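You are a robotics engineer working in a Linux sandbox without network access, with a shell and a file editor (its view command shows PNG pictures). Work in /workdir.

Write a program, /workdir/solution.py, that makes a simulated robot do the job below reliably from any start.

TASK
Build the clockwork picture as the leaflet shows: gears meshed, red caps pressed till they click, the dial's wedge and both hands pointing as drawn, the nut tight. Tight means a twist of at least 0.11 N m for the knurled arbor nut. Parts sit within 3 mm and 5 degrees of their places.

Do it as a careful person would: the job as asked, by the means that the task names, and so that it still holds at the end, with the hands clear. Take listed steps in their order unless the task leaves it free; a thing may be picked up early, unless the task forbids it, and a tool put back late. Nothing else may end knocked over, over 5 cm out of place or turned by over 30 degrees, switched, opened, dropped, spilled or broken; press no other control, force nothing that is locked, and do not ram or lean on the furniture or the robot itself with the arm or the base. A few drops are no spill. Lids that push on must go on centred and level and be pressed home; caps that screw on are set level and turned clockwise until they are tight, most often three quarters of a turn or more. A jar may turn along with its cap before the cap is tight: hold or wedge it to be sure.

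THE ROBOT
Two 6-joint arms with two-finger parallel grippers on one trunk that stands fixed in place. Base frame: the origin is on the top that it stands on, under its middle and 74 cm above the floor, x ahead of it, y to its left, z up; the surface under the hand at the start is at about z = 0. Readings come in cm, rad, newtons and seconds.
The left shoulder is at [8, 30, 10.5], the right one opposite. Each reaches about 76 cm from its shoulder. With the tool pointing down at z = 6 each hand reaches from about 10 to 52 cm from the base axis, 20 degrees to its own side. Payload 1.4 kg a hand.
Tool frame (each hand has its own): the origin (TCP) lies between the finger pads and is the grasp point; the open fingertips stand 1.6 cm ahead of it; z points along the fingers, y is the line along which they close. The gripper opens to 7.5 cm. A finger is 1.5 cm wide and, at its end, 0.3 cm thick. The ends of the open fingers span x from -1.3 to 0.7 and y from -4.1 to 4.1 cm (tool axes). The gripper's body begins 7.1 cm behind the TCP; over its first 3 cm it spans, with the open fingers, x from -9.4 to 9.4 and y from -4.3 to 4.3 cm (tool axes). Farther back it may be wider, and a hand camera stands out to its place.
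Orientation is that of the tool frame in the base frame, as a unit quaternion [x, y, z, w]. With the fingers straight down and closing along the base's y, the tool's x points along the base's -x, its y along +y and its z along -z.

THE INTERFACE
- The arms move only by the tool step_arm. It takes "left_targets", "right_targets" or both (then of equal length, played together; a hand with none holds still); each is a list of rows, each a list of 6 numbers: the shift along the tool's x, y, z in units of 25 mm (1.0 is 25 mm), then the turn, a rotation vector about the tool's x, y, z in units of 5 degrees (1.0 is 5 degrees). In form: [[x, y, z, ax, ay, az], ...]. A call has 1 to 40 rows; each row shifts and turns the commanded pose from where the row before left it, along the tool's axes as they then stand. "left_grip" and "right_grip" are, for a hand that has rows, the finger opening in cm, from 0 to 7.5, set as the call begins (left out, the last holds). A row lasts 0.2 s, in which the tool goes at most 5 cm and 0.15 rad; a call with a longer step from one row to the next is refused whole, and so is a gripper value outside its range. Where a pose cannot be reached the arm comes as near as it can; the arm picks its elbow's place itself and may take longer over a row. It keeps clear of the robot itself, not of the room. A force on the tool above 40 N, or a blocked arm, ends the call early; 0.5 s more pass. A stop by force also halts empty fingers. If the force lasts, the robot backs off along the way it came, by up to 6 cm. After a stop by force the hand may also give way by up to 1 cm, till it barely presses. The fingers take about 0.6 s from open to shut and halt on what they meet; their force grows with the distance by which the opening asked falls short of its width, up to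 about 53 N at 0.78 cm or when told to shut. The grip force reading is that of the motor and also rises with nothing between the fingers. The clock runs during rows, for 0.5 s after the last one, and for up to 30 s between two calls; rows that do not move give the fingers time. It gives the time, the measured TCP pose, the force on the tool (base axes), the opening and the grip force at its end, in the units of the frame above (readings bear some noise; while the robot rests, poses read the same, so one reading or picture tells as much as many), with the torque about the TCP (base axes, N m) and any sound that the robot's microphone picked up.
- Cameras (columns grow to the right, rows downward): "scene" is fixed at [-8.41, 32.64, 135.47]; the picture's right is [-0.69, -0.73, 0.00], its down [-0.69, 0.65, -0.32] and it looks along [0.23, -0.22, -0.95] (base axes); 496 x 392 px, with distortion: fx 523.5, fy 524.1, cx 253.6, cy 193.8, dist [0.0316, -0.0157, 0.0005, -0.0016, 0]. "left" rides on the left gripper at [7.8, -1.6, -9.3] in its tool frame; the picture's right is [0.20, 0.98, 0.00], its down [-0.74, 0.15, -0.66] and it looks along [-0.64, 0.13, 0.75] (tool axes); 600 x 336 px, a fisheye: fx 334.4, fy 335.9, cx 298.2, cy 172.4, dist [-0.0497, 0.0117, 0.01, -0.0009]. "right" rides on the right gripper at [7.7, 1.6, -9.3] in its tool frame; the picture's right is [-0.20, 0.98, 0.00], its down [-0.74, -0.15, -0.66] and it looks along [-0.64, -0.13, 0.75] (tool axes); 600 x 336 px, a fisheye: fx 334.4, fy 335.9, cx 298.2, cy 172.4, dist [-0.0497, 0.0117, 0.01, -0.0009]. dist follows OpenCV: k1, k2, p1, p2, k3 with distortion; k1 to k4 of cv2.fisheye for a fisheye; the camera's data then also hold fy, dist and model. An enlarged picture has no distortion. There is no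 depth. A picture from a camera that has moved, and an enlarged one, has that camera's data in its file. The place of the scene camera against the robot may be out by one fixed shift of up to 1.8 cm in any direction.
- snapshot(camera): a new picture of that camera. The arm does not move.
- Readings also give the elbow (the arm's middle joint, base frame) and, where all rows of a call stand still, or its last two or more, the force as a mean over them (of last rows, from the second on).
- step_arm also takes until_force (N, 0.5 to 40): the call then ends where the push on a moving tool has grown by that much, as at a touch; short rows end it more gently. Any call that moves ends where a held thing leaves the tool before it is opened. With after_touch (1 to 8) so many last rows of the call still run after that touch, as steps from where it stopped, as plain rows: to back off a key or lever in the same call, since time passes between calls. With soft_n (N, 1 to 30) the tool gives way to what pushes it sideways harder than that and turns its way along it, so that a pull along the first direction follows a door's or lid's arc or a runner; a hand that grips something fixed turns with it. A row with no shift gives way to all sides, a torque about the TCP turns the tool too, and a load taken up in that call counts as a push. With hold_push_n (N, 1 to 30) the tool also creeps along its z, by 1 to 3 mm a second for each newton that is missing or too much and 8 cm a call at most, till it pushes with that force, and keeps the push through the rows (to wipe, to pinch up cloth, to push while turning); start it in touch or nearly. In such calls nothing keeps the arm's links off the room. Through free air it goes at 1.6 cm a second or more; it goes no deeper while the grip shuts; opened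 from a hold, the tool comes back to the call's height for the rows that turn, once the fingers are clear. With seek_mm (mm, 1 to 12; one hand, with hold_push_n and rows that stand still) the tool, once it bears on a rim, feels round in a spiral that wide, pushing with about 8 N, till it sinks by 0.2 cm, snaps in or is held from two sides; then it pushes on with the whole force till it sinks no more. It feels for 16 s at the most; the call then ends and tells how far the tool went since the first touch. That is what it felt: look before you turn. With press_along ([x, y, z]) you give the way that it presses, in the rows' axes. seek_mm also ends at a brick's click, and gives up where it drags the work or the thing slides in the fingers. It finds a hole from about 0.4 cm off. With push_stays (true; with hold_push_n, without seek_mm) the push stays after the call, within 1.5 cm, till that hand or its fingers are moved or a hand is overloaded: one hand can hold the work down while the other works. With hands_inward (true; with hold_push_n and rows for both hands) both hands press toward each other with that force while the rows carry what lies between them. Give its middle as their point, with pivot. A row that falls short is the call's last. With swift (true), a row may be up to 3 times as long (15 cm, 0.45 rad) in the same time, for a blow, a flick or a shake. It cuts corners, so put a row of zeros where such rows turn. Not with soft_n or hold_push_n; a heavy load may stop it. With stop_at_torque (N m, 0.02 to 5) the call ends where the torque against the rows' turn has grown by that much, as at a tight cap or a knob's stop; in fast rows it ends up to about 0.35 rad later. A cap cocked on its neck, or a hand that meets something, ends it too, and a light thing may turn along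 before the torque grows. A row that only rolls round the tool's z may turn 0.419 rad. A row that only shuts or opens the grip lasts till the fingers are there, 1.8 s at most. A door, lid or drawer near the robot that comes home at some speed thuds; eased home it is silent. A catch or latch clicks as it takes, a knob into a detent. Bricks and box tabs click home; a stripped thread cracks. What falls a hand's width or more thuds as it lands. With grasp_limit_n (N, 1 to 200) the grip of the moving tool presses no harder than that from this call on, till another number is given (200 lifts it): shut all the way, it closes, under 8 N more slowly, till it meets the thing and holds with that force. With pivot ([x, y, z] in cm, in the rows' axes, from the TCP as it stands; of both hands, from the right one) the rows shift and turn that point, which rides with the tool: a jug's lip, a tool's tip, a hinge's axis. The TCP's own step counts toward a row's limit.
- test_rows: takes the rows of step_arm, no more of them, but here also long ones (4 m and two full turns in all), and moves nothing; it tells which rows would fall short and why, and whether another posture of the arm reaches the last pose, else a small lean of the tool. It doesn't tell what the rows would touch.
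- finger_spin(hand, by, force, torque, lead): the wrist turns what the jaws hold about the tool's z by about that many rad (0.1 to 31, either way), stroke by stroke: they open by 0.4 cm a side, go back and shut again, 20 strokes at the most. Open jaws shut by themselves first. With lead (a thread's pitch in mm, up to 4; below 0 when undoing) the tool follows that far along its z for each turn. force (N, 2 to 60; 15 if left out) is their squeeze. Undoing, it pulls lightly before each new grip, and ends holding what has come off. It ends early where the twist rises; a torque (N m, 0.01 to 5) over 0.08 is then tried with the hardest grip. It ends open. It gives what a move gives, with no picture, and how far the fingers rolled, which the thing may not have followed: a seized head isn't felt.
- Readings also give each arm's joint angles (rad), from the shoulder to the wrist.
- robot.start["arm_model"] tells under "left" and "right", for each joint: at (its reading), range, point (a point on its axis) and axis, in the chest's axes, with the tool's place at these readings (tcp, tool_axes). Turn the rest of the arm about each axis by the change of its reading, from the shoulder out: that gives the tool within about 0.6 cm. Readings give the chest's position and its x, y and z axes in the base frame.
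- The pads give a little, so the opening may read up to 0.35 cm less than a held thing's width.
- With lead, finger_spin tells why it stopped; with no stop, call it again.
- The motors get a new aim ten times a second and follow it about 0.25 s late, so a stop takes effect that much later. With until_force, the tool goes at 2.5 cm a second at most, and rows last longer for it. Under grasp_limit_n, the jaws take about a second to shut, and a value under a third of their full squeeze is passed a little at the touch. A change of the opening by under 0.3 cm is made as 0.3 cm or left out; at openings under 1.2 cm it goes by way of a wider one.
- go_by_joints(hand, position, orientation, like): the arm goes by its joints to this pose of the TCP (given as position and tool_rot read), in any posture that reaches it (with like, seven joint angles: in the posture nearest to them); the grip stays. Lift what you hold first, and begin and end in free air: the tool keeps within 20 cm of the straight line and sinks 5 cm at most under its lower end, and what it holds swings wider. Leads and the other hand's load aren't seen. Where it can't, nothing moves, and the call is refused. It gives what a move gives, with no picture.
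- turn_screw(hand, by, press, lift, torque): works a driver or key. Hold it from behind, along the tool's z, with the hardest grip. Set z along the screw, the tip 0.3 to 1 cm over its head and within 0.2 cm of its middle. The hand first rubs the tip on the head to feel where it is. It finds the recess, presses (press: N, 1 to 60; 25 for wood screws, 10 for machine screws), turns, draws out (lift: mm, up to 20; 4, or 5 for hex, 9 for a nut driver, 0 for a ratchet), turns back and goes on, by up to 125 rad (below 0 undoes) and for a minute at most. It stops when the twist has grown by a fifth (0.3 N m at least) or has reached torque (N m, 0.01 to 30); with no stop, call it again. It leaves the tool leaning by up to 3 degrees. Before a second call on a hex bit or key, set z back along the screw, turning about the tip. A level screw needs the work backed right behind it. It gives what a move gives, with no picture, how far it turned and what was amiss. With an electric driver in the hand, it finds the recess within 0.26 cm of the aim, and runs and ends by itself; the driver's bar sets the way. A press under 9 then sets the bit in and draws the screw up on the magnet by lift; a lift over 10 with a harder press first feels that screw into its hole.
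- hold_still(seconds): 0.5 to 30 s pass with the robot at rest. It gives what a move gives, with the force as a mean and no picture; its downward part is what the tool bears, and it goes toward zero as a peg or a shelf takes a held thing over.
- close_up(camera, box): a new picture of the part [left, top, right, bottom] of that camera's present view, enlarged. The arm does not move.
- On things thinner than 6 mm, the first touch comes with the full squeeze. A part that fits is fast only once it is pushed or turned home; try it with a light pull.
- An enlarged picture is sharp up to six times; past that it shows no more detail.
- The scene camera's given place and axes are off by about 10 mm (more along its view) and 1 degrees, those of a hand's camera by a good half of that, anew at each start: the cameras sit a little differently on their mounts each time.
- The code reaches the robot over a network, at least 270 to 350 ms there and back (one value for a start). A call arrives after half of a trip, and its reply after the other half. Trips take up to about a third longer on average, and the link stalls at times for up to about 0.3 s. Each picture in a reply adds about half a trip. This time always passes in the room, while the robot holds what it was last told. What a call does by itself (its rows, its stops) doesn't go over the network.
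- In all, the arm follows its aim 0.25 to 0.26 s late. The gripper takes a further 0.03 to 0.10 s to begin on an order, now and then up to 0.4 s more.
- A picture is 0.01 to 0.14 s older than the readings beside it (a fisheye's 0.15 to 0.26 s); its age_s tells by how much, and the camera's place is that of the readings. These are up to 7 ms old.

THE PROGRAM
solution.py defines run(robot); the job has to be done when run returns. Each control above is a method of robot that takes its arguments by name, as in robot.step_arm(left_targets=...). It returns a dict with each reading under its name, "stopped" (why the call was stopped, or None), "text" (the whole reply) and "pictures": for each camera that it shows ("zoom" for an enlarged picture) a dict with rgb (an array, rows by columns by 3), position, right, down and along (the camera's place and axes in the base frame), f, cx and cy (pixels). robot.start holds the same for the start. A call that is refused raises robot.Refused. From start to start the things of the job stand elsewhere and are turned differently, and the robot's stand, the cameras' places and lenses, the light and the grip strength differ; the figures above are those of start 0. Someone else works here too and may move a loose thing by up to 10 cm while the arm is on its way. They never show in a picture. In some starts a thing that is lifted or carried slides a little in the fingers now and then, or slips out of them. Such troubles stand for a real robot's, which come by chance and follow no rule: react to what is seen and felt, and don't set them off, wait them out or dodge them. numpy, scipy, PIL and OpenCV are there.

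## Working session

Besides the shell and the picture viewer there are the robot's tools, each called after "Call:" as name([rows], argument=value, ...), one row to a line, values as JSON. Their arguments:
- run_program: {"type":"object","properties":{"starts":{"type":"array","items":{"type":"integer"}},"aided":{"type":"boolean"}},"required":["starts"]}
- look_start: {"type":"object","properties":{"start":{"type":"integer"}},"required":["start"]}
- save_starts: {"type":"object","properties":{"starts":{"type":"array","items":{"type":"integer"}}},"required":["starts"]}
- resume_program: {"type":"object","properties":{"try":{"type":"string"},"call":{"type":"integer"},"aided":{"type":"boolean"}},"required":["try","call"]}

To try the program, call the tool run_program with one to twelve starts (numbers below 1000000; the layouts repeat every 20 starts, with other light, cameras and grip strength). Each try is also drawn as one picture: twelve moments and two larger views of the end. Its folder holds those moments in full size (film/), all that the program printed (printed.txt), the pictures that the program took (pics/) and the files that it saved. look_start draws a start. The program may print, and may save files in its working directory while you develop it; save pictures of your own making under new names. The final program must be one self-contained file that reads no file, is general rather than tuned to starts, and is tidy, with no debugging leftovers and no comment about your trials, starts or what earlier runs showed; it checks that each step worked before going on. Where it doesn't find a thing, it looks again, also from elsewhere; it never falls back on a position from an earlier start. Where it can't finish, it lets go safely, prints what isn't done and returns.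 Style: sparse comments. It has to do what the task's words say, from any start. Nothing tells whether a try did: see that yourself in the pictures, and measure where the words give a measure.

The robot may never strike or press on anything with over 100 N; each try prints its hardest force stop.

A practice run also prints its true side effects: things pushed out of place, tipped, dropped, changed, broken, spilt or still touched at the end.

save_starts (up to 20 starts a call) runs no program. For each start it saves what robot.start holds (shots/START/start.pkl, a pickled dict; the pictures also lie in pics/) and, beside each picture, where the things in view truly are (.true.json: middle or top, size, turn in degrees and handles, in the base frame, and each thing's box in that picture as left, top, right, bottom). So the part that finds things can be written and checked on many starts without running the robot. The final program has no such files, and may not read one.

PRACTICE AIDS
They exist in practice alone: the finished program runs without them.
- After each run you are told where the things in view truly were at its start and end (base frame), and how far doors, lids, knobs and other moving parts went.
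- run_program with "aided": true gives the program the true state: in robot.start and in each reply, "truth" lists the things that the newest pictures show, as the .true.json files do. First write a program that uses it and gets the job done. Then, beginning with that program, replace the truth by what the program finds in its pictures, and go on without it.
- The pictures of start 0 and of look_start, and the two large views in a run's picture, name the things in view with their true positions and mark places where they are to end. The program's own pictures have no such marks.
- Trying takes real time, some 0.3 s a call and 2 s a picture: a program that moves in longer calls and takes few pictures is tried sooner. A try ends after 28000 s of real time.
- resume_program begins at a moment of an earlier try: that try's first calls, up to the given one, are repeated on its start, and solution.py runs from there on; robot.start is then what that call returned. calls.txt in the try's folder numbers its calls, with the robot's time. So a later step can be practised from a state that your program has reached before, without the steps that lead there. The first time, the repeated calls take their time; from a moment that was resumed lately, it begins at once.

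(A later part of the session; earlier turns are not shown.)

Call:
run_program(starts=[9000,9001,9002,9003,9004,9005,9006,9007,9008,9009,9010,9011])

```text
start 9000: the program ran to its end; ended at 1031 s after 541 calls; force stops 0; side effects: none; picture: runs/027_start9000/film.png
truly, at the start (base frame, cm): painted slate with axles middle [29.1, 0.2, 2.6], turned -87.0 degrees; brass gear wheel middle [40.3, 30.7, 1.2], turned 85.0 degrees; silver gear wheel middle [17.0, 32.1, 0.8], turned 179.0 degrees; copper gear wheel middle [40.1, 40.7, 1.2], turned -28.0 degrees; black gear wheel middle [24.3, 24.3, 1.4], turned -26.0 degrees; blue gear wheel middle [24.3, 37.0, 1.4], turned -90.0 degrees; clock dial middle [30.1, -18.4, 1.1], turned 172.0 degrees; black hour hand middle [28.3, -41.8, 1.1], turned 130.0 degrees; blue minute hand middle [38.7, -38.8, 1.4], turned 103.0 degrees; red axle cap middle [20.7, -32.8, 1.3], turned 103.0 degrees; red axle cap middle [17.2, -41.9, 0.7], turned 66.0 degrees; red axle cap middle [40.2, -32.0, 0.7], turned -179.0 degrees; red axle cap middle [27.9, -29.1, 1.3], turned -169.0 degrees; red axle cap middle [36.9, -26.7, 1.3], turned 95.0 degrees; knurled arbor nut middle [39.9, -18.7, 0.7], turned -147.0 degrees; gear wheel board middle [29.5, 29.5, 0.3], turned -90.0 degrees
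truly, at the end (base frame, cm): painted slate with axles middle [29.1, 0.2, 2.6], turned -87.0 degrees; brass gear wheel middle [27.4, 9.2, 2.5], turned -54.0 degrees; silver gear wheel middle [24.7, 4.8, 2.5], turned 99.0 degrees; copper gear wheel middle [27.8, 1.5, 2.5], turned -174.0 degrees; black gear wheel middle [29.5, -2.4, 2.5], turned -72.0 degrees; blue gear wheel middle [27.1, -5.3, 2.5], turned 122.0 degrees; clock dial middle [33.9, -8.8, 2.0], turned -86.0 degrees; black hour hand middle [33.9, -9.4, 2.9], turned -177.0 degrees; blue minute hand middle [33.8, -7.8, 3.8], turned 3.0 degrees; red axle cap middle [27.8, 1.5, 4.0], turned -121.0 degrees; red axle cap middle [27.1, -5.3, 4.0], turned 86.0 degrees; red axle cap middle [29.5, -2.4, 4.0], turned -34.0 degrees; red axle cap middle [24.7, 4.8, 4.0], turned -80.0 degrees; red axle cap middle [27.4, 9.2, 4.0], turned 166.0 degrees; knurled arbor nut middle [33.9, -8.7, 4.9], turned 149.0 degrees; clock parts board middle [29.4, -29.5, 0.3], turned -90.0 degrees
The clockwork picture is built.

start 9001: the program ran to its end; ended at 1011 s after 551 calls; force stops 0; side effects: none; picture: runs/027_start9001/film.png
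truly, at the start (base frame, cm): painted slate with axles middle [26.1, 14.4, 2.6], turned 170.0 degrees; brass gear wheel middle [38.0, 48.3, 1.4], turned -104.0 degrees; silver gear wheel middle [25.6, 41.7, 1.4], turned 5.0 degrees; copper gear wheel middle [25.1, 30.4, 1.4], turned -105.0 degrees; black gear wheel middle [39.5, 35.3, 1.3], turned -111.0 degrees; blue gear wheel middle [16.6, 48.2, 0.8], turned -116.0 degrees; clock dial middle [34.0, -6.7, 1.0], turned 98.0 degrees; black hour hand middle [33.4, -26.2, 1.1], turned -91.0 degrees; blue minute hand middle [28.0, -19.0, 1.1], turned 64.0 degrees; red axle cap middle [27.8, -8.6, 1.3], turned -136.0 degrees; red axle cap middle [18.7, -23.1, 0.7], turned 84.0 degrees; red axle cap middle [20.4, -7.3, 1.3], turned 90.0 degrees; red axle cap middle [29.0, -27.9, 1.3], turned -68.0 degrees; red axle cap middle [18.7, -30.7, 0.7], turned 150.0 degrees; knurled arbor nut middle [38.3, -22.8, 1.2], turned 88.0 degrees; gear wheel board middle [29.5, 39.5, 0.3], turned -90.0 degrees
truly, at the end (base frame, cm): painted slate with axles middle [26.1, 14.4, 2.6], turned 170.0 degrees; brass gear wheel middle [35.2, 14.0, 2.5], turned -174.0 degrees; silver gear wheel middle [31.6, 17.6, 2.5], turned -61.0 degrees; copper gear wheel middle [27.6, 15.3, 2.5], turned 160.0 degrees; black gear wheel middle [23.5, 14.6, 2.5], turned -62.0 degrees; clock dial middle [16.3, 11.7, 2.0], turned 170.0 degrees; black hour hand middle [15.7, 11.8, 2.9], turned 80.0 degrees; blue minute hand middle [17.2, 11.6, 3.8], turned -100.0 degrees; red axle cap middle [35.2, 14.0, 4.0], turned -19.0 degrees; red axle cap middle [27.6, 15.4, 4.0], turned -151.0 degrees; red axle cap middle [31.6, 17.6, 4.0], turned 95.0 degrees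; knurled arbor nut middle [16.3, 11.7, 4.9], turned 0.0 degrees; gear wheel board middle [29.5, 39.5, 0.3], turned -90.0 degrees; napkin middle [25.0, -45.3, 2.0], its own corners [[24.1, -36.5, 0.1], [22.7, -43.5, 0.6], [24.0, -55.7, 0.1], [33.1, -39.4, 0.1]], 24% lying open; clock parts board middle [29.5, -19.5, 0.3], turned -90.0 degrees; rumpled yellow t-shirt middle [24.0, 67.4, 2.8], its own corners (two of the hem, then the upper outer ends) [[17.7, 69.2, 0.2], [20.6, 60.5, 0.2], [23.6, 57.8, 0.1], [19.6, 75.6, 0.1]], the middle of its top edge [33.9, 65.3, 0.2], 20% lying open
hour hand: the hour hand does not go on
The clockwork picture is built.

start 9002: the program ran to its end; ended at 943 s after 496 calls; force stops 0; side effects: none; picture: runs/027_start9002/film.png
truly, at the start (base frame, cm): painted slate with axles middle [31.5, -0.6, 2.6], turned 169.0 degrees; brass gear wheel middle [38.8, 32.0, 1.4], turned -90.0 degrees; silver gear wheel middle [19.3, 33.0, 0.8], turned 147.0 degrees; copper gear wheel middle [30.7, 15.3, 1.4], turned 177.0 degrees; black gear wheel middle [24.2, 15.9, 1.2], turned 93.0 degrees; blue gear wheel middle [27.4, 33.3, 1.4], turned 95.0 degrees; clock dial middle [38.4, -22.1, 1.0], turned 177.0 degrees; black hour hand middle [41.3, -35.8, 1.1], turned 179.0 degrees; blue minute hand middle [26.0, -39.6, 1.1], turned 160.0 degrees; red axle cap middle [44.4, -44.5, 0.7], turned -54.0 degrees; red axle cap middle [21.6, -24.5, 0.7], turned 29.0 degrees; red axle cap middle [30.2, -40.4, 1.3], turned 31.0 degrees; red axle cap middle [32.0, -34.7, 1.3], turned 40.0 degrees; red axle cap middle [27.7, -33.8, 1.3], turned 15.0 degrees; knurled arbor nut middle [35.9, -48.3, 1.0], turned -175.0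 degrees; gear wheel board middle [34.5, 24.5, 0.3], turned -90.0 degrees
truly, at the end (base frame, cm): painted slate with axles middle [31.5, -0.6, 2.6], turned 169.0 degrees; brass gear wheel middle [40.5, -1.1, 2.5], turned -93.0 degrees; silver gear wheel middle [37.0, 2.5, 2.5], turned 174.0 degrees; copper gear wheel middle [33.0, 0.3, 2.5], turned 162.0 degrees; black gear wheel middle [28.8, -0.3, 2.5], turned 110.0 degrees; blue gear wheel middle [26.6, 2.7, 2.5], turned 41.0 degrees; clock dial middle [21.6, -3.1, 2.0], turned 169.0 degrees; black hour hand middle [21.0, -3.0, 2.9], turned 80.0 degrees; blue minute hand middle [22.6, -3.2, 3.8], turned -101.0 degrees; red axle cap middle [28.9, -0.3, 4.0], turned 62.0 degrees; red axle cap middle [33.0, 0.4, 4.0], turned 32.0 degrees; red axle cap middle [40.6, -1.1, 4.0], turned -177.0 degrees; red axle cap middle [37.0, 2.6, 4.0], turned 140.0 degrees; knurled arbor nut middle [21.6, -3.1, 4.9], turned 23.0 degrees; clock parts board middle [33.8, -35.1, 0.3], turned -89.0 degrees; rumpled yellow t-shirt middle [29.0, 52.4, 2.8], its own corners (two of the hem, then the upper outer ends) [[22.7, 54.2, 0.2], [25.6, 45.5, 0.2], [28.6, 42.8, 0.1], [24.6, 60.6, 0.1]], the middle of its top edge [38.9, 50.3, 0.2], 20% lying open
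The clockwork picture is built.

start 9003: the program ran to its end; ended at 898 s after 456 calls; force stops 0; side effects: none; picture: runs/027_start9003/film.png
truly, at the start (base frame, cm): painted slate with axles middle [24.2, 14.4, 2.6], turned -88.0 degrees; brass gear wheel middle [31.0, 52.7, 1.4], turned -117.0 degrees; silver gear wheel middle [8.4, 49.7, 0.8], turned 21.0 degrees; copper gear wheel middle [21.8, 35.2, 1.4], turned -69.0 degrees; black gear wheel middle [29.5, 37.2, 1.4], turned -124.0 degrees; blue gear wheel middle [19.6, 49.5, 1.4], turned 88.0 degrees; clock dial middle [27.9, -8.2, 1.1], turned 165.0 degrees; black hour hand middle [22.1, -19.4, 1.1], turned 102.0 degrees; blue minute hand middle [28.8, -17.7, 1.1], turned 70.0 degrees; red axle cap middle [20.4, -14.5, 1.3], turned 9.0 degrees; red axle cap middle [31.8, -28.2, 0.7], turned -176.0 degrees; red axle cap middle [22.5, -25.9, 1.3], turned -135.0 degrees; red axle cap middle [21.7, -10.0, 1.3], turned -111.0 degrees; knurled arbor nut middle [34.9, -11.2, 0.7], turned 63.0 degrees; clockwork leaflet middle [49.7, 16.3, 13.3], turned -87.0 degrees; red ribbon reel middle [52.5, -30.0, 1.2], turned -90.0 degrees
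truly, at the end (base frame, cm): painted slate with axles middle [24.3, 14.4, 2.6], turned -88.0 degrees; brass gear wheel middle [22.8, 23.4, 2.5], turned -170.0 degrees; copper gear wheel middle [23.0, 15.8, 2.5], turned -176.0 degrees; black gear wheel middle [24.6, 11.8, 2.5], turned 143.0 degrees; blue gear wheel middle [22.1, 8.9, 2.5], turned -25.0 degrees; clock dial middle [28.8, 5.4, 2.0], turned -88.0 degrees; black hour hand middle [28.8, 4.6, 2.9], turned -178.0 degrees; blue minute hand middle [28.8, 6.3, 3.8], turned 1.0 degrees; red axle cap middle [24.6, 11.8, 4.0], turned -24.0 degrees; red axle cap middle [22.8, 23.4, 4.0], turned -95.0 degrees; knurled arbor nut middle [28.8, 5.4, 4.9], turned -52.0 degrees; napkin middle [20.0, -40.3, 2.0], its own corners [[19.1, -31.5, 0.1], [17.7, -38.5, 0.6], [19.0, -50.7, 0.1], [28.1, -34.4, 0.1]], 24% lying open; gear wheel board middle [24.5, 44.5, 0.3], turned -90.0 degrees; clock parts board middle [24.5, -14.5, 0.3], turned -90.0 degrees; red ribbon reel middle [52.5, -30.0, 1.2], turned -90.0 degrees; clockwork leaflet middle [49.7, 16.3, 13.3], turned -87.0 degrees
The clockwork picture is built.

start 9004: the program ran to its end; ended at 1074 s after 552 calls; force stops 0; side effects: none; picture: runs/027_start9004/film.png
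truly, at the start (base frame, cm): painted slate with axles middle [29.6, 10.4, 2.6], turned -97.0 degrees; brass gear wheel middle [35.3, 44.9, 1.4], turned 29.0 degrees; silver gear wheel middle [16.4, 45.7, 0.8], turned 64.0 degrees; copper gear wheel middle [29.1, 31.5, 1.4], turned -104.0 degrees; black gear wheel middle [37.8, 35.4, 1.4], turned 180.0 degrees; blue gear wheel middle [25.8, 40.6, 1.4], turned 4.0 degrees; clock dial middle [38.7, -30.9, 0.9], turned 27.0 degrees; black hour hand middle [26.7, -22.2, 1.1], turned -1.0 degrees; blue minute hand middle [19.0, -20.3, 1.1], turned 170.0 degrees; red axle cap middle [25.6, -29.6, 1.3], turned -102.0 degrees; red axle cap middle [28.0, -8.3, 1.3], turned 126.0 degrees; red axle cap middle [19.2, -33.8, 0.7], turned -21.0 degrees; red axle cap middle [16.8, -10.3, 0.7], turned -84.0 degrees; red axle cap middle [30.8, -18.0, 1.3], turned -17.0 degrees; knurled arbor nut middle [37.6, -10.3, 1.2], turned -158.0 degrees; gear wheel board middle [29.5, 39.5, 0.3], turned -90.0 degrees
truly, at the end (base frame, cm): painted slate with axles middle [29.6, 10.4, 2.6], turned -97.0 degrees; brass gear wheel middle [29.5, 19.5, 2.5], turned 2.0 degrees; silver gear wheel middle [26.1, 15.7, 2.5], turned 30.0 degrees; copper gear wheel middle [28.5, 11.9, 2.5], turned -145.0 degrees; black gear wheel middle [29.6, 7.8, 2.5], turned 30.0 degrees; blue gear wheel middle [26.7, 5.2, 2.5], turned -83.0 degrees; clock dial middle [32.9, 0.8, 2.0], turned -97.0 degrees; black hour hand middle [32.7, 0.1, 2.9], turned 173.0 degrees; blue minute hand middle [33.0, 1.7, 3.8], turned -7.0 degrees; red axle cap middle [28.6, 11.9, 4.0], turned 116.0 degrees; red axle cap middle [29.5, 19.5, 4.0], turned 82.0 degrees; red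 axle cap middle [26.7, 5.3, 4.0], turned -101.0 degrees; red axle cap middle [29.5, 7.8, 4.0], turned -150.0 degrees; red axle cap middle [26.1, 15.7, 4.0], turned 61.0 degrees; knurled arbor nut middle [32.8, 0.8, 4.9], turned 169.0 degrees; gear wheel board middle [29.5, 39.5, 0.3], turned -90.0 degrees
The clockwork picture is built.

start 9005: the program ran to its end; ended at 1067 s after 547 calls; force stops 0; side effects: none; picture: runs/027_start9005/film.png
truly, at the start (base frame, cm): painted slate with axles middle [26.6, 0.8, 2.6], turned -173.0 degrees; brass gear wheel middle [45.5, 41.6, 1.2], turned -142.0 degrees; silver gear wheel middle [21.4, 38.2, 0.8], turned 74.0 degrees; copper gear wheel middle [31.4, 21.6, 1.3], turned 15.0 degrees; black gear wheel middle [36.1, 47.7, 1.2], turned -34.0 degrees; blue gear wheel middle [29.5, 34.0, 1.4], turned -178.0 degrees; clock dial middle [35.9, -16.1, 1.1], turned 59.0 degrees; black hour hand middle [28.7, -28.6, 1.1], turned 165.0 degrees; blue minute hand middle [39.7, -24.3, 1.1], turned 49.0 degrees; red axle cap middle [24.3, -16.1, 1.0], turned -141.0 degrees; red axle cap middle [44.8, -24.3, 0.7], turned -106.0 degrees; red axle cap middle [40.2, -35.3, 1.3], turned 55.0 degrees; red axle cap middle [45.2, -14.4, 0.7], turned -97.0 degrees; red axle cap middle [36.7, -40.8, 0.8], turned -13.0 degrees; knurled arbor nut middle [33.0, -32.9, 1.2], turned -144.0 degrees; clock parts board middle [34.5, -24.5, 0.3], turned -90.0 degrees
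truly, at the end (base frame, cm): painted slate with axles middle [26.6, 0.8, 2.6], turned -173.0 degrees; brass gear wheel middle [35.4, 3.0, 2.5], turned 89.0 degrees; silver gear wheel middle [30.8, 5.5, 2.5], turned -47.0 degrees; copper gear wheel middle [27.7, 2.1, 2.5], turned 40.0 degrees; black gear wheel middle [24.0, 0.2, 2.5], turned -126.0 degrees; blue gear wheel middle [20.9, 2.4, 2.5], turned 110.0 degrees; clock dial middle [18.0, -4.7, 2.0], turned -173.0 degrees; black hour hand middle [17.3, -4.7, 2.9], turned 97.0 degrees; blue minute hand middle [18.9, -4.5, 3.8], turned -83.0 degrees; red axle cap middle [30.8, 5.5, 4.0], turned -13.0 degrees; red axle cap middle [27.7, 2.1, 4.0], turned -134.0 degrees; red axle cap middle [24.0, 0.2, 4.0], turned -177.0 degrees; red axle cap middle [35.4, 3.1, 4.0], turned 158.0 degrees; red axle cap middle [20.9, 2.4, 4.0], turned -36.0 degrees; knurled arbor nut middle [18.0, -4.6, 4.9], turned -87.0 degrees; gear wheel board middle [34.5, 34.5, 0.3], turned -90.0 degrees
The clockwork picture is built.

start 9006: the program ran to its end; ended at 1065 s after 548 calls; force stops 0; side effects: none; picture: runs/027_start9006/film.png
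truly, at the start (base frame, cm): painted slate with axles middle [21.5, 5.0, 2.6], turned 2.0 degrees; brass gear wheel middle [34.6, 47.0, 1.3], turned 29.0 degrees; silver gear wheel middle [20.6, 35.6, 1.4], turned -81.0 degrees; copper gear wheel middle [28.1, 34.4, 1.4], turned -105.0 degrees; black gear wheel middle [19.9, 22.8, 1.3], turned -4.0 degrees; blue gear wheel middle [21.8, 43.3, 1.4], turned 158.0 degrees; clock dial middle [28.2, -20.4, 1.1], turned 104.0 degrees; black hour hand middle [19.5, -29.2, 1.1], turned -76.0 degrees; blue minute hand middle [21.4, -12.1, 1.1], turned -75.0 degrees; red axle cap middle [20.0, -18.4, 1.3], turned 102.0 degrees; red axle cap middle [33.4, -33.8, 1.3], turned 126.0 degrees; red axle cap middle [13.1, -20.3, 0.7], turned -81.0 degrees; red axle cap middle [34.6, -23.9, 1.3], turned -170.0 degrees; red axle cap middle [25.0, -27.8, 1.3], turned 172.0 degrees; knurled arbor nut middle [17.5, -33.6, 1.2], turned 143.0 degrees; clockwork leaflet middle [48.6, -7.1, 13.3], turned -91.0 degrees
truly, at the end (base frame, cm): painted slate with axles middle [21.5, 5.0, 2.6], turned 2.0 degrees; brass gear wheel middle [12.6, 3.4, 2.5], turned -129.0 degrees; silver gear wheel middle [16.9, 0.6, 2.5], turned -113.0 degrees; copper gear wheel middle [20.3, 3.7, 2.5], turned 179.0 degrees; black gear wheel middle [24.2, 5.3, 2.5], turned 118.0 degrees; blue gear wheel middle [27.1, 2.9, 2.5], turned 47.0 degrees; clock dial middle [30.5, 9.7, 2.0], turned 2.0 degrees; black hour hand middle [31.3, 9.7, 2.9], turned -88.0 degrees; blue minute hand middle [29.6, 9.6, 3.8], turned 92.0 degrees; red axle cap middle [12.6, 3.4, 4.0], turned 67.0 degrees; red axle cap middle [24.2, 5.3, 4.0], turned -78.0 degrees; red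 axle cap middle [27.1, 2.9, 4.0], turned -37.0 degrees; red axle cap middle [20.2, 3.7, 4.0], turned 175.0 degrees; red axle cap middle [16.9, 0.7, 4.0], turned -83.0 degrees; knurled arbor nut middle [30.5, 9.7, 4.9], turned 13.0 degrees; gear wheel board middle [25.7, 36.9, 0.3], turned -81.0 degrees
cap: the cap does not click
The clockwork picture is built.

start 9007: the program ran to its end; ended at 1166 s after 599 calls; force stops 0; side effects: none; picture: runs/027_start9007/film.png
truly, at the start (base frame, cm): painted slate with axles middle [34.8, 16.2, 2.6], turned -90.0 degrees; brass gear wheel middle [41.0, 52.3, 1.4], turned -176.0 degrees; silver gear wheel middle [21.5, 46.4, 0.8], turned -86.0 degrees; copper gear wheel middle [43.7, 36.0, 1.4], turned -91.0 degrees; black gear wheel middle [28.4, 56.8, 1.4], turned -111.0 degrees; blue gear wheel middle [29.0, 47.9, 1.4], turned 39.0 degrees; clock dial middle [23.8, -25.9, 0.9], turned -106.0 degrees; black hour hand middle [24.1, -10.4, 0.8], turned 148.0 degrees; blue minute hand middle [45.9, -12.6, 0.5], turned -89.0 degrees; red axle cap middle [35.8, -27.9, 0.9], turned -110.0 degrees; red axle cap middle [40.1, -17.2, 1.3], turned -108.0 degrees; red axle cap middle [43.3, -26.7, 1.3], turned -160.0 degrees; red axle cap middle [23.9, -16.7, 0.7], turned 47.0 degrees; red axle cap middle [36.4, -19.5, 1.3], turned 117.0 degrees; knurled arbor nut middle [26.0, -5.8, 1.2], turned 76.0 degrees; gear wheel board middle [34.5, 44.5, 0.3], turned -90.0 degrees
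truly, at the end (base frame, cm): painted slate with axles middle [34.8, 16.2, 2.6], turned -90.0 degrees; brass gear wheel middle [33.6, 25.2, 2.5], turned 107.0 degrees; silver gear wheel middle [30.7, 21.0, 2.5], turned -84.0 degrees; copper gear wheel middle [33.6, 17.5, 2.5], turned 164.0 degrees; black gear wheel middle [35.1, 13.6, 2.5], turned 141.0 degrees; blue gear wheel middle [32.6, 10.7, 2.5], turned -25.0 degrees; clock dial middle [39.2, 7.0, 2.0], turned -90.0 degrees; black hour hand middle [39.2, 6.3, 2.9], turned -180.0 degrees; blue minute hand middle [39.2, 7.9, 3.8], turned 0.0 degrees; red axle cap middle [32.6, 10.7, 4.0], turned 33.0 degrees; red axle cap middle [33.6, 25.2, 4.0], turned 16.0 degrees; red axle cap middle [35.1, 13.5, 4.0], turned -131.0 degrees; red axle cap middle [30.7, 20.9, 4.0], turned -148.0 degrees; red axle cap middle [33.6, 17.5, 4.0], turned -106.0 degrees; knurled arbor nut middle [39.2, 7.0, 4.9], turned 130.0 degrees; napkin middle [30.0, -40.3, 2.0], its own corners [[29.1, -31.5, 0.1], [27.7, -38.5, 0.6], [29.0, -50.7, 0.1], [38.1, -34.4, 0.1]], 24% lying open
silver gear: the silver gear left the fingers
cap: the cap left the fingers
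dial: the dial is not where it was
The clockwork picture is built.

start 9008: the program ran to its end; ended at 1019 s after 529 calls; force stops 0; side effects: none; picture: runs/027_start9008/film.png
truly, at the start (base frame, cm): painted slate with axles middle [34.5, 5.0, 2.6], turned -90.0 degrees; brass gear wheel middle [43.2, 42.0, 1.4], turned 177.0 degrees; silver gear wheel middle [26.3, 35.5, 1.4], turned -19.0 degrees; copper gear wheel middle [42.7, 24.8, 1.4], turned 148.0 degrees; black gear wheel middle [23.8, 29.0, 1.1], turned -124.0 degrees; blue gear wheel middle [24.1, 43.0, 1.2], turned 121.0 degrees; clock dial middle [42.7, -24.4, 1.1], turned -58.0 degrees; black hour hand middle [27.9, -16.5, 1.1], turned 4.0 degrees; blue minute hand middle [35.5, -30.2, 1.1], turned -166.0 degrees; red axle cap middle [45.3, -11.0, 0.7], turned 158.0 degrees; red axle cap middle [36.6, -36.8, 1.3], turned 4.0 degrees; red axle cap middle [30.0, -31.6, 1.3], turned 82.0 degrees; red axle cap middle [31.7, -21.2, 1.3], turned -152.0 degrees; red axle cap middle [35.2, -16.1, 1.3], turned -68.0 degrees; knurled arbor nut middle [28.0, -38.3, 1.2], turned -117.0 degrees; clock parts board middle [33.9, -27.3, 0.3], turned -86.0 degrees
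truly, at the end (base frame, cm): painted slate with axles middle [34.5, 5.0, 2.6], turned -90.0 degrees; brass gear wheel middle [33.3, 14.0, 2.5], turned 58.0 degrees; silver gear wheel middle [30.4, 9.8, 2.5], turned -146.0 degrees; copper gear wheel middle [33.3, 6.3, 2.5], turned -176.0 degrees; black gear wheel middle [34.7, 2.4, 2.5], turned -114.0 degrees; blue gear wheel middle [32.2, -0.4, 2.5], turned 75.0 degrees; clock dial middle [38.8, -4.2, 2.0], turned -90.0 degrees; black hour hand middle [38.8, -4.9, 2.9], turned 180.0 degrees; blue minute hand middle [38.8, -3.3, 3.8], turned 0.0 degrees; red axle cap middle [33.3, 14.0, 4.0], turned 171.0 degrees; red axle cap middle [32.2, -0.5, 4.0], turned 144.0 degrees; red axle cap middle [34.7, 2.4, 4.0], turned -172.0 degrees; red axle cap middle [33.3, 6.3, 4.0], turned 85.0 degrees; red axle cap middle [30.4, 9.8, 4.0], turned -82.0 degrees; knurled arbor nut middle [38.8, -4.2, 4.9], turned -95.0 degrees; gear wheel board middle [34.5, 34.5, 0.3], turned -90.0 degrees
The clockwork picture is built.

start 9009: the program ran to its end; ended at 1067 s after 554 calls; force stops 0; side effects: none; picture: runs/027_start9009/film.png
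truly, at the start (base frame, cm): painted slate with axles middle [31.5, 6.5, 2.6], turned -175.0 degrees; brass gear wheel middle [41.1, 41.4, 1.4], turned -123.0 degrees; silver gear wheel middle [29.3, 34.0, 1.4], turned -90.0 degrees; copper gear wheel middle [35.6, 26.1, 1.4], turned 167.0 degrees; black gear wheel middle [29.0, 46.5, 1.4], turned -47.0 degrees; blue gear wheel middle [12.6, 40.6, 0.8], turned -3.0 degrees; clock dial middle [30.3, -17.2, 1.1], turned 81.0 degrees; black hour hand middle [36.2, -27.9, 1.1], turned -35.0 degrees; blue minute hand middle [42.9, -27.0, 1.1], turned -119.0 degrees; red axle cap middle [39.1, -22.7, 1.3], turned -131.0 degrees; red axle cap middle [36.9, -10.8, 0.7], turned 175.0 degrees; red axle cap middle [35.7, -37.8, 1.3], turned 144.0 degrees; red axle cap middle [44.6, -12.8, 1.0], turned 172.0 degrees; red axle cap middle [40.8, -15.1, 1.3], turned -20.0 degrees; knurled arbor nut middle [30.9, -30.8, 1.2], turned 69.0 degrees; gear wheel board middle [34.5, 34.5, 0.3], turned -90.0 degrees
truly, at the end (base frame, cm): painted slate with axles middle [31.5, 6.5, 2.6], turned -175.0 degrees; brass gear wheel middle [40.3, 8.5, 2.5], turned -169.0 degrees; silver gear wheel middle [35.9, 11.1, 2.5], turned -150.0 degrees; copper gear wheel middle [32.7, 7.8, 2.5], turned 106.0 degrees; black gear wheel middle [28.8, 6.0, 2.5], turned -137.0 degrees; clock dial middle [22.7, 1.3, 2.0], turned -175.0 degrees; black hour hand middle [22.0, 1.2, 2.9], turned 95.0 degrees; blue minute hand middle [23.6, 1.4, 3.8], turned -85.0 degrees; red axle cap middle [40.3, 8.5, 4.0], turned 108.0 degrees; knurled arbor nut middle [22.7, 1.3, 4.9], turned 100.0 degrees; gear wheel board middle [34.5, 34.5, 0.3], turned -90.0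 degrees; napkin middle [30.0, -50.3, 2.0], its own corners [[29.1, -41.5, 0.1], [27.7, -48.5, 0.6], [29.0, -60.7, 0.1], [38.1, -44.4, 0.1]], 24% lying open; clock parts board middle [36.1, -25.5, 0.3], turned -81.0 degrees; rumpled yellow t-shirt middle [29.0, 62.4, 2.8], its own corners (two of the hem, then the upper outer ends) [[22.7, 64.2, 0.2], [25.6, 55.5, 0.2], [28.6, 52.8, 0.1], [24.6, 70.6, 0.1]], the middle of its top edge [38.9, 60.3, 0.2], 20% lying open; red ribbon reel middle [62.5, -40.0, 1.2], turned -90.0 degrees
cap: the cap is not where it was
The clockwork picture is built.

start 9010: the program ran to its end; ended at 1080 s after 578 calls; force stops 0; side effects: none; picture: runs/027_start9010/film.png
truly, at the start (base frame, cm): painted slate with axles middle [31.4, 12.8, 2.6], turned 6.0 degrees; brass gear wheel middle [39.2, 47.3, 1.4], turned -92.0 degrees; silver gear wheel middle [30.3, 39.4, 1.4], turned -48.0 degrees; copper gear wheel middle [39.2, 30.2, 1.4], turned -92.0 degrees; black gear wheel middle [41.1, 39.6, 1.4], turned -9.0 degrees; blue gear wheel middle [13.1, 43.9, 0.8], turned -87.0 degrees; clock dial middle [36.2, -11.2, 1.1], turned 99.0 degrees; black hour hand middle [28.0, -15.7, 1.1], turned 110.0 degrees; blue minute hand middle [26.3, -6.9, 1.0], turned 178.0 degrees; red axle cap middle [29.8, -27.8, 1.3], turned -172.0 degrees; red axle cap middle [47.1, -18.7, 0.8], turned -63.0 degrees; red axle cap middle [23.7, -15.8, 0.7], turned -72.0 degrees; red axle cap middle [25.6, -12.0, 1.3], turned 154.0 degrees; red axle cap middle [25.5, -28.0, 1.3], turned 130.0 degrees; knurled arbor nut middle [32.0, -32.5, 1.0], turned 157.0 degrees; gear wheel board middle [34.6, 40.0, 0.3], turned -92.0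 degrees
truly, at the end (base frame, cm): painted slate with axles middle [31.4, 12.8, 2.6], turned 6.0 degrees; brass gear wheel middle [22.5, 10.7, 2.5], turned 169.0 degrees; silver gear wheel middle [27.1, 8.2, 2.5], turned -107.0 degrees; copper gear wheel middle [30.2, 11.4, 2.5], turned -122.0 degrees; black gear wheel middle [34.0, 13.3, 2.5], turned -49.0 degrees; blue gear wheel middle [37.1, 11.1, 2.5], turned -120.0 degrees; clock dial middle [40.1, 18.0, 2.0], turned 6.0 degrees; black hour hand middle [40.8, 18.2, 2.9], turned -84.0 degrees; blue minute hand middle [39.2, 18.0, 3.8], turned 95.0 degrees; red axle cap middle [30.2, 11.4, 4.0], turned 3.0 degrees; red axle cap middle [37.1, 11.1, 4.0], turned -114.0 degrees; red axle cap middle [27.1, 8.2, 4.0], turned -133.0 degrees; red axle cap middle [22.6, 10.7, 4.0], turned 109.0 degrees; red axle cap middle [34.0, 13.3, 4.0], turned -115.0 degrees; knurled arbor nut middle [40.1, 18.1, 4.9], turned -152.0 degrees; napkin middle [30.0, -45.3, 2.0], its own corners [[29.1, -36.5, 0.1], [27.7, -43.5, 0.6], [29.0, -55.7, 0.1], [38.1, -39.4, 0.1]], 24% lying open
brass gear: the brass gear left the fingers
The clockwork picture is built.

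start 9011: the program ran to its end; ended at 894 s after 490 calls; force stops 0; side effects: none; picture: runs/027_start9011/film.png
truly, at the start (base frame, cm): painted slate with axles middle [34.5, 5.0, 2.6], turned -90.0 degrees; brass gear wheel middle [43.2, 43.9, 1.4], turned -63.0 degrees; silver gear wheel middle [32.3, 38.2, 1.4], turned 20.0 degrees; copper gear wheel middle [27.5, 25.6, 1.4], turned 139.0 degrees; black gear wheel middle [27.5, 48.2, 1.1], turned -138.0 degrees; blue gear wheel middle [16.6, 39.9, 0.8], turned 115.0 degrees; clock dial middle [33.7, -17.2, 1.1], turned 28.0 degrees; black hour hand middle [33.4, -25.8, 1.1], turned 143.0 degrees; blue minute hand middle [24.2, -17.2, 0.9], turned -166.0 degrees; red axle cap middle [27.1, -11.0, 0.7], turned -54.0 degrees; red axle cap middle [26.6, -27.3, 1.3], turned -73.0 degrees; red axle cap middle [25.9, -29.8, 1.3], turned -131.0 degrees; red axle cap middle [38.4, -31.2, 1.3], turned -139.0 degrees; red axle cap middle [26.3, -37.2, 1.3], turned 97.0 degrees; knurled arbor nut middle [32.8, -32.4, 1.2], turned -26.0 degrees; clock parts board middle [34.8, -26.8, 0.3], turned -86.0 degrees
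truly, at the end (base frame, cm): painted slate with axles middle [34.5, 5.0, 2.6], turned -90.0 degrees; brass gear wheel middle [33.3, 14.0, 2.5], turned -73.0 degrees; silver gear wheel middle [30.4, 9.8, 2.5], turned -23.0 degrees; copper gear wheel middle [33.3, 6.4, 2.5], turned 123.0 degrees; black gear wheel middle [34.8, 2.3, 2.5], turned 105.0 degrees; blue gear wheel middle [32.2, -0.4, 2.5], turned 94.0 degrees; clock dial middle [38.8, -4.1, 2.0], turned -90.0 degrees; black hour hand middle [38.9, -4.9, 2.9], turned -180.0 degrees; blue minute hand middle [38.8, -3.3, 3.8], turned 0.0 degrees; red axle cap middle [33.3, 14.0, 4.0], turned 89.0 degrees; red axle cap middle [32.2, -0.4, 4.0], turned -22.0 degrees; red axle cap middle [30.4, 9.8, 4.0], turned 50.0 degrees; red axle cap middle [33.3, 6.4, 4.0], turned -150.0 degrees; red axle cap middle [34.8, 2.4, 4.0], turned -123.0 degrees; knurled arbor nut middle [38.9, -4.2, 4.9], turned -150.0 degrees; gear wheel board middle [34.5, 34.5, 0.3], turned -90.0 degrees
cap: the cap left the fingers
The clockwork picture is built.
```

```bash
cd /workdir && ls && cat lastview.py && python lastview.py 9001 9002 9003 9009 && cmp solution.py sol_v19.py && wc solution.py
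```

```text
Ts.pkl
__pycache__
a_cue.py
a_joint.py
a_wall.py
body.pkl
build.py
calib.py
capT.pkl
dev0.py
dv.py
gear.pkl
kin.py
lastview.py
lg.py
lint.py
m_body.py
m_body2.py
m_body3.py
m_body4.py
m_body5.py
m_cap.py
m_cap2.py
m_f2.py
m_f3.py
m_fing.py
m_gear.py
m_slate.py
m_small.py
mont.py
o_cap.py
o_col.py
o_cue.py
o_cue2.py
o_flat.py
o_fp.py
o_loadstat.py
o_loc.py
o_moves.py
o_nut.py
o_nut2.py
o_other.py
o_plan.py
o_plan2.py
o_rep.py
o_stroke.py
o_stroke2.py
o_tint.py
o_tint2.py
o_track.py
pics
pics.py
prof.py
runs
shots
slate.pkl
sm.py
small.pkl
sol_v15.py
sol_v19.py
solution.py
src
src_v12
src_v13
src_v14
src_v15
src_v16
src_v17
src_v18
src_v19
start0
stub.py
stub_flip.py
tape.py
truth.py
v
import json,sys,glob,cv2,numpy as np
ims=[]
for r in sys.argv[1:]:
    d=glob.glob(f'runs/*start{r}')[-1]
    F=sorted(glob.glob(d+'/pics/*zoom.png'),key=lambda f:int(f.split('/')[-1].split('_')[0]))
    W=[f for f in F[-60:] if json.load(open(f[:-3]+"json"))["f"]<500]
    def red(f):
        b,g,rr=cv2.imread(f).astype(int).transpose(2,0,1); return ((rr>2*g+20)&(rr>2*b)&(g<1.4*b+10)).sum()
    f=max(W,key=red); im=cv2.resize(cv2.imread(f),(600,600)); cv2.putText(im,r+' '+f.split('/')[-1],(5,20),0,0.7,(0,255,255),2); ims.append(im)
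if len(ims)%2: ims.append(ims[0]*0)
cv2.imwrite('v/last.png',np.vstack([np.hstack(ims[i:i+2]) for i in range(0,len(ims),2)]))
 1852 11791 91997 solution.py
```

View /workdir/v/last.png

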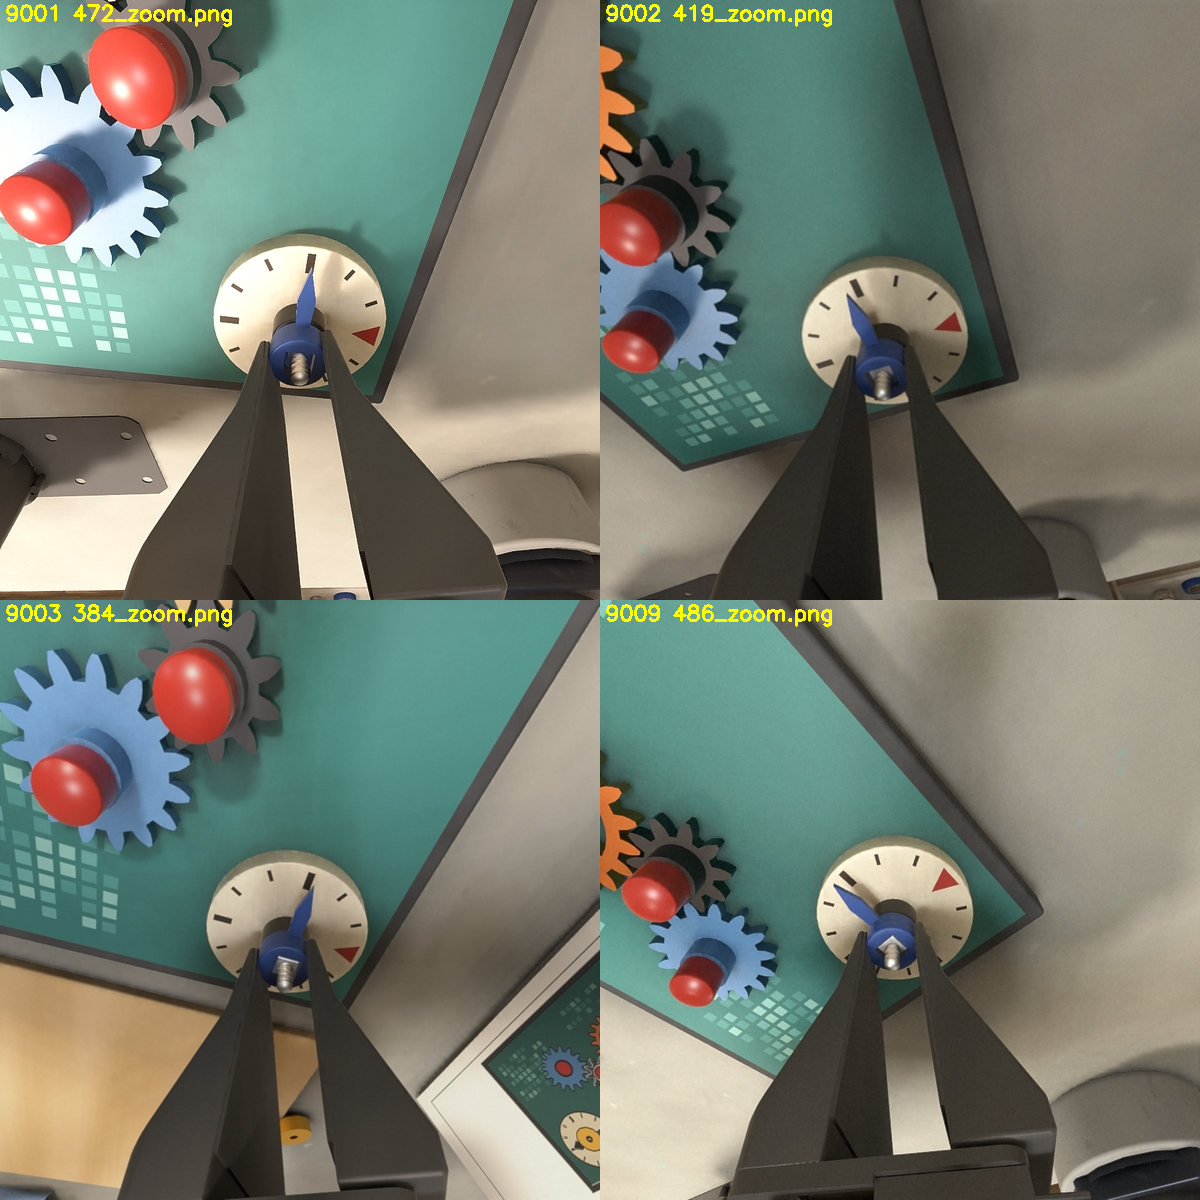

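```bash
cd /workdir && ls runs | tail -20 && ls runs/027_start9001 runs/027_start9001/film && cat truth.py | head -60
```

```text
025_start4112
025_start4117
026_start4100
026_start4101
026_start4103
026_start4105
026_start4108
026_start4111
027_start9000
027_start9001
027_start9002
027_start9003
027_start9004
027_start9005
027_start9006
027_start9007
027_start9008
027_start9009
027_start9010
027_start9011
runs/027_start9001:
calls.txt
film
film.png
pics
printed.txt
solution.py

runs/027_start9001/film:
00_0s.png
01_42s.png
02_77s.png
03_114s.png
04_164s.png
05_236s.png
06_335s.png
07_462s.png
08_638s.png
09_757s.png
10_894s.png
11_1011s.png
import json,pickle
def things(s):
    T={}
    for c in ['scene','left','right']:
        for t in json.load(open(f'/workdir/shots/{s}/pics/000_{c}.true.json'))['things']:
            k=(t['name'],tuple(t['centre']))
            if k not in T: T[k]=t
    return list(T.values())
```

View /workdir/runs/027_start9001/film.png

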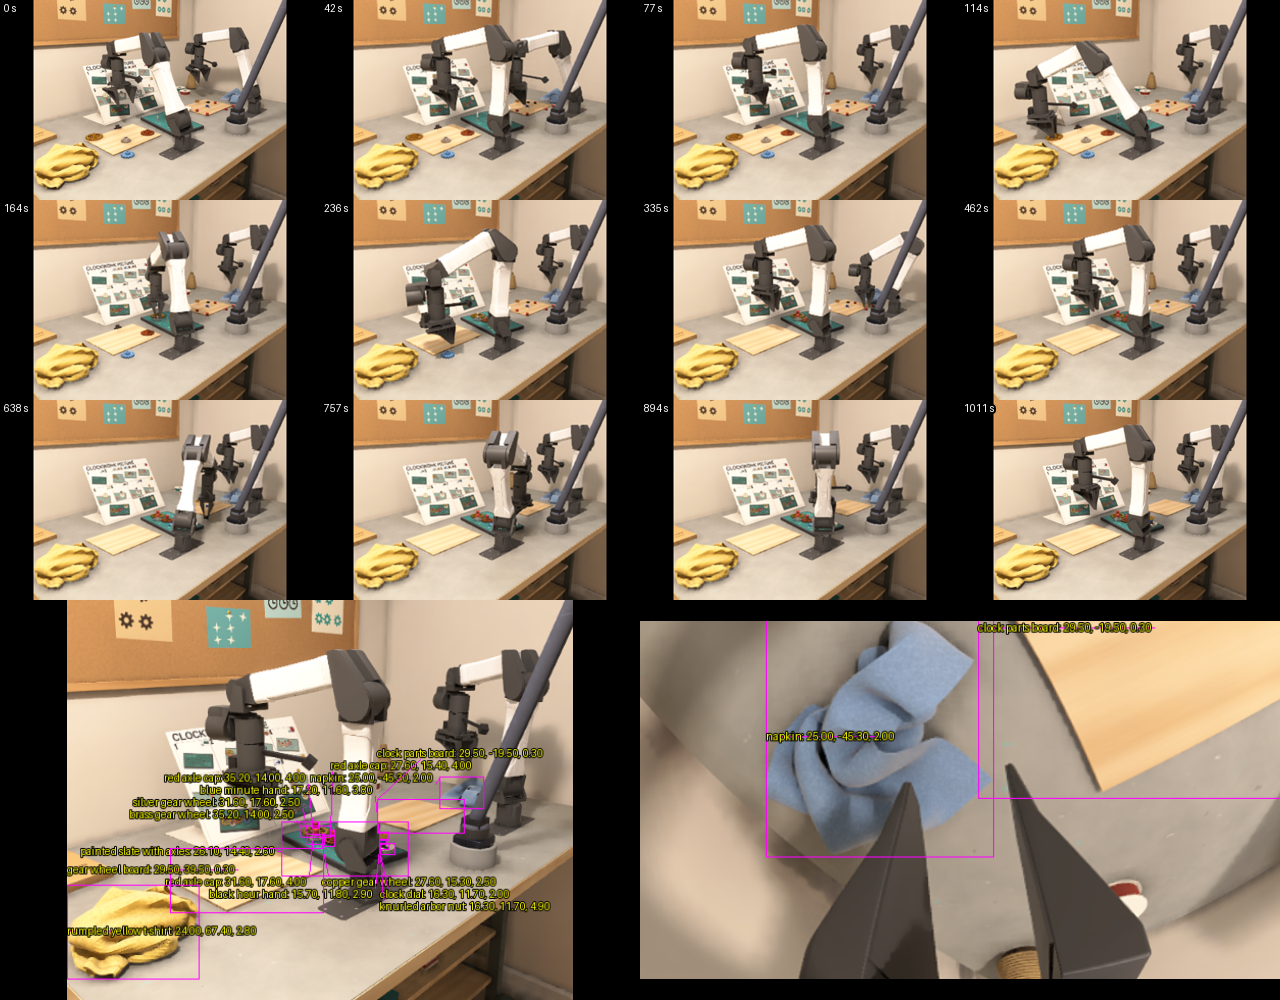

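```bash
cd /workdir && for s in 9001 9002 9003 9009; do echo "== $s"; cat runs/027_start$s/printed.txt | tail -30; tail -3 runs/027_start$s/calls.txt | cut -c1-200; ls runs/027_start$s/pics | grep -v json | sort -n | tail -5; done
```

```text
== 9001
hour hand: the hour hand does not go on
The clockwork picture is built.
549 1006.5 s close_up
550 1007.0 s close_up
551 1010.6 s step_arm
594_zoom.png
595_zoom.png
604_zoom.png
605_zoom.png
606_zoom.png
== 9002
The clockwork picture is built.
494 938.1 s close_up
495 938.6 s close_up
496 942.4 s step_arm
537_zoom.png
538_zoom.png
546_zoom.png
547_zoom.png
548_zoom.png
== 9003
The clockwork picture is built.
454 894.2 s close_up
455 894.8 s close_up
456 898.3 s step_arm
497_zoom.png
498_zoom.png
506_zoom.png
507_zoom.png
508_zoom.png
== 9009
cap: the cap is not where it was
The clockwork picture is built.
552 1062.4 s close_up
553 1063.0 s close_up
554 1066.5 s step_arm
597_zoom.png
598_zoom.png
606_zoom.png
607_zoom.png
608_zoom.png
```

```bash
cd /workdir && cat > trainview.py <<'EOF'
import json,sys,glob,cv2,numpy as np
rows=[]
for r in sys.argv[1:]:
    d=sorted(glob.glob(f'runs/*start{r}'))[-1]
    F=sorted(glob.glob(d+'/pics/*.png'),key=lambda f:int(f.split('/')[-1].split('_')[0]))
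    F=F[len(F)//3:]
    def score(f):
        im=cv2.imread(f); b,g,rr=im.astype(int).transpose(2,0,1)
        m=((rr>2*g+20)&(rr>2*b)&(g<1.3*b+8)).astype(np.uint8)
        n,l,st,c=cv2.connectedComponentsWithStats(cv2.morphologyEx(m,cv2.MORPH_OPEN,np.ones((3,3),np.uint8)))
        teal=((g>rr+15)&(g>b-10)).mean()
        k=sum(st[i,4]>im.shape[0]*im.shape[1]*0.0012 for i in range(1,n))
        return (min(k,4) if teal>0.08 else 0, int(f.split('/')[-1].split('_')[0]))
    S=sorted([(score(f),f) for f in F],reverse=True)
    pick=[S[0][1]]
    for s,f in S:
        if all(abs(s[1]-int(p.split('/')[-1].split('_')[0]))>12 for p in pick): pick.append(f)
        if len(pick)==3: break
    ims=[]
    for f in pick:
        im=cv2.imread(f); h,w=im.shape[:2]; k=420/max(h,w); im=cv2.resize(im,None,fx=k,fy=k); c=np.zeros((420,420,3),np.uint8); c[:im.shape[0],:im.shape[1]]=im[:420,:420]
        cv2.putText(c,r+' '+f.split('/')[-1],(5,20),0,0.6,(0,255,255),2); ims.append(c)
    rows.append(np.hstack(ims))
cv2.imwrite('v/train.png',np.vstack(rows))
EOF
python trainview.py 9001 9002 9003 9009
```

```text
(no output)
```

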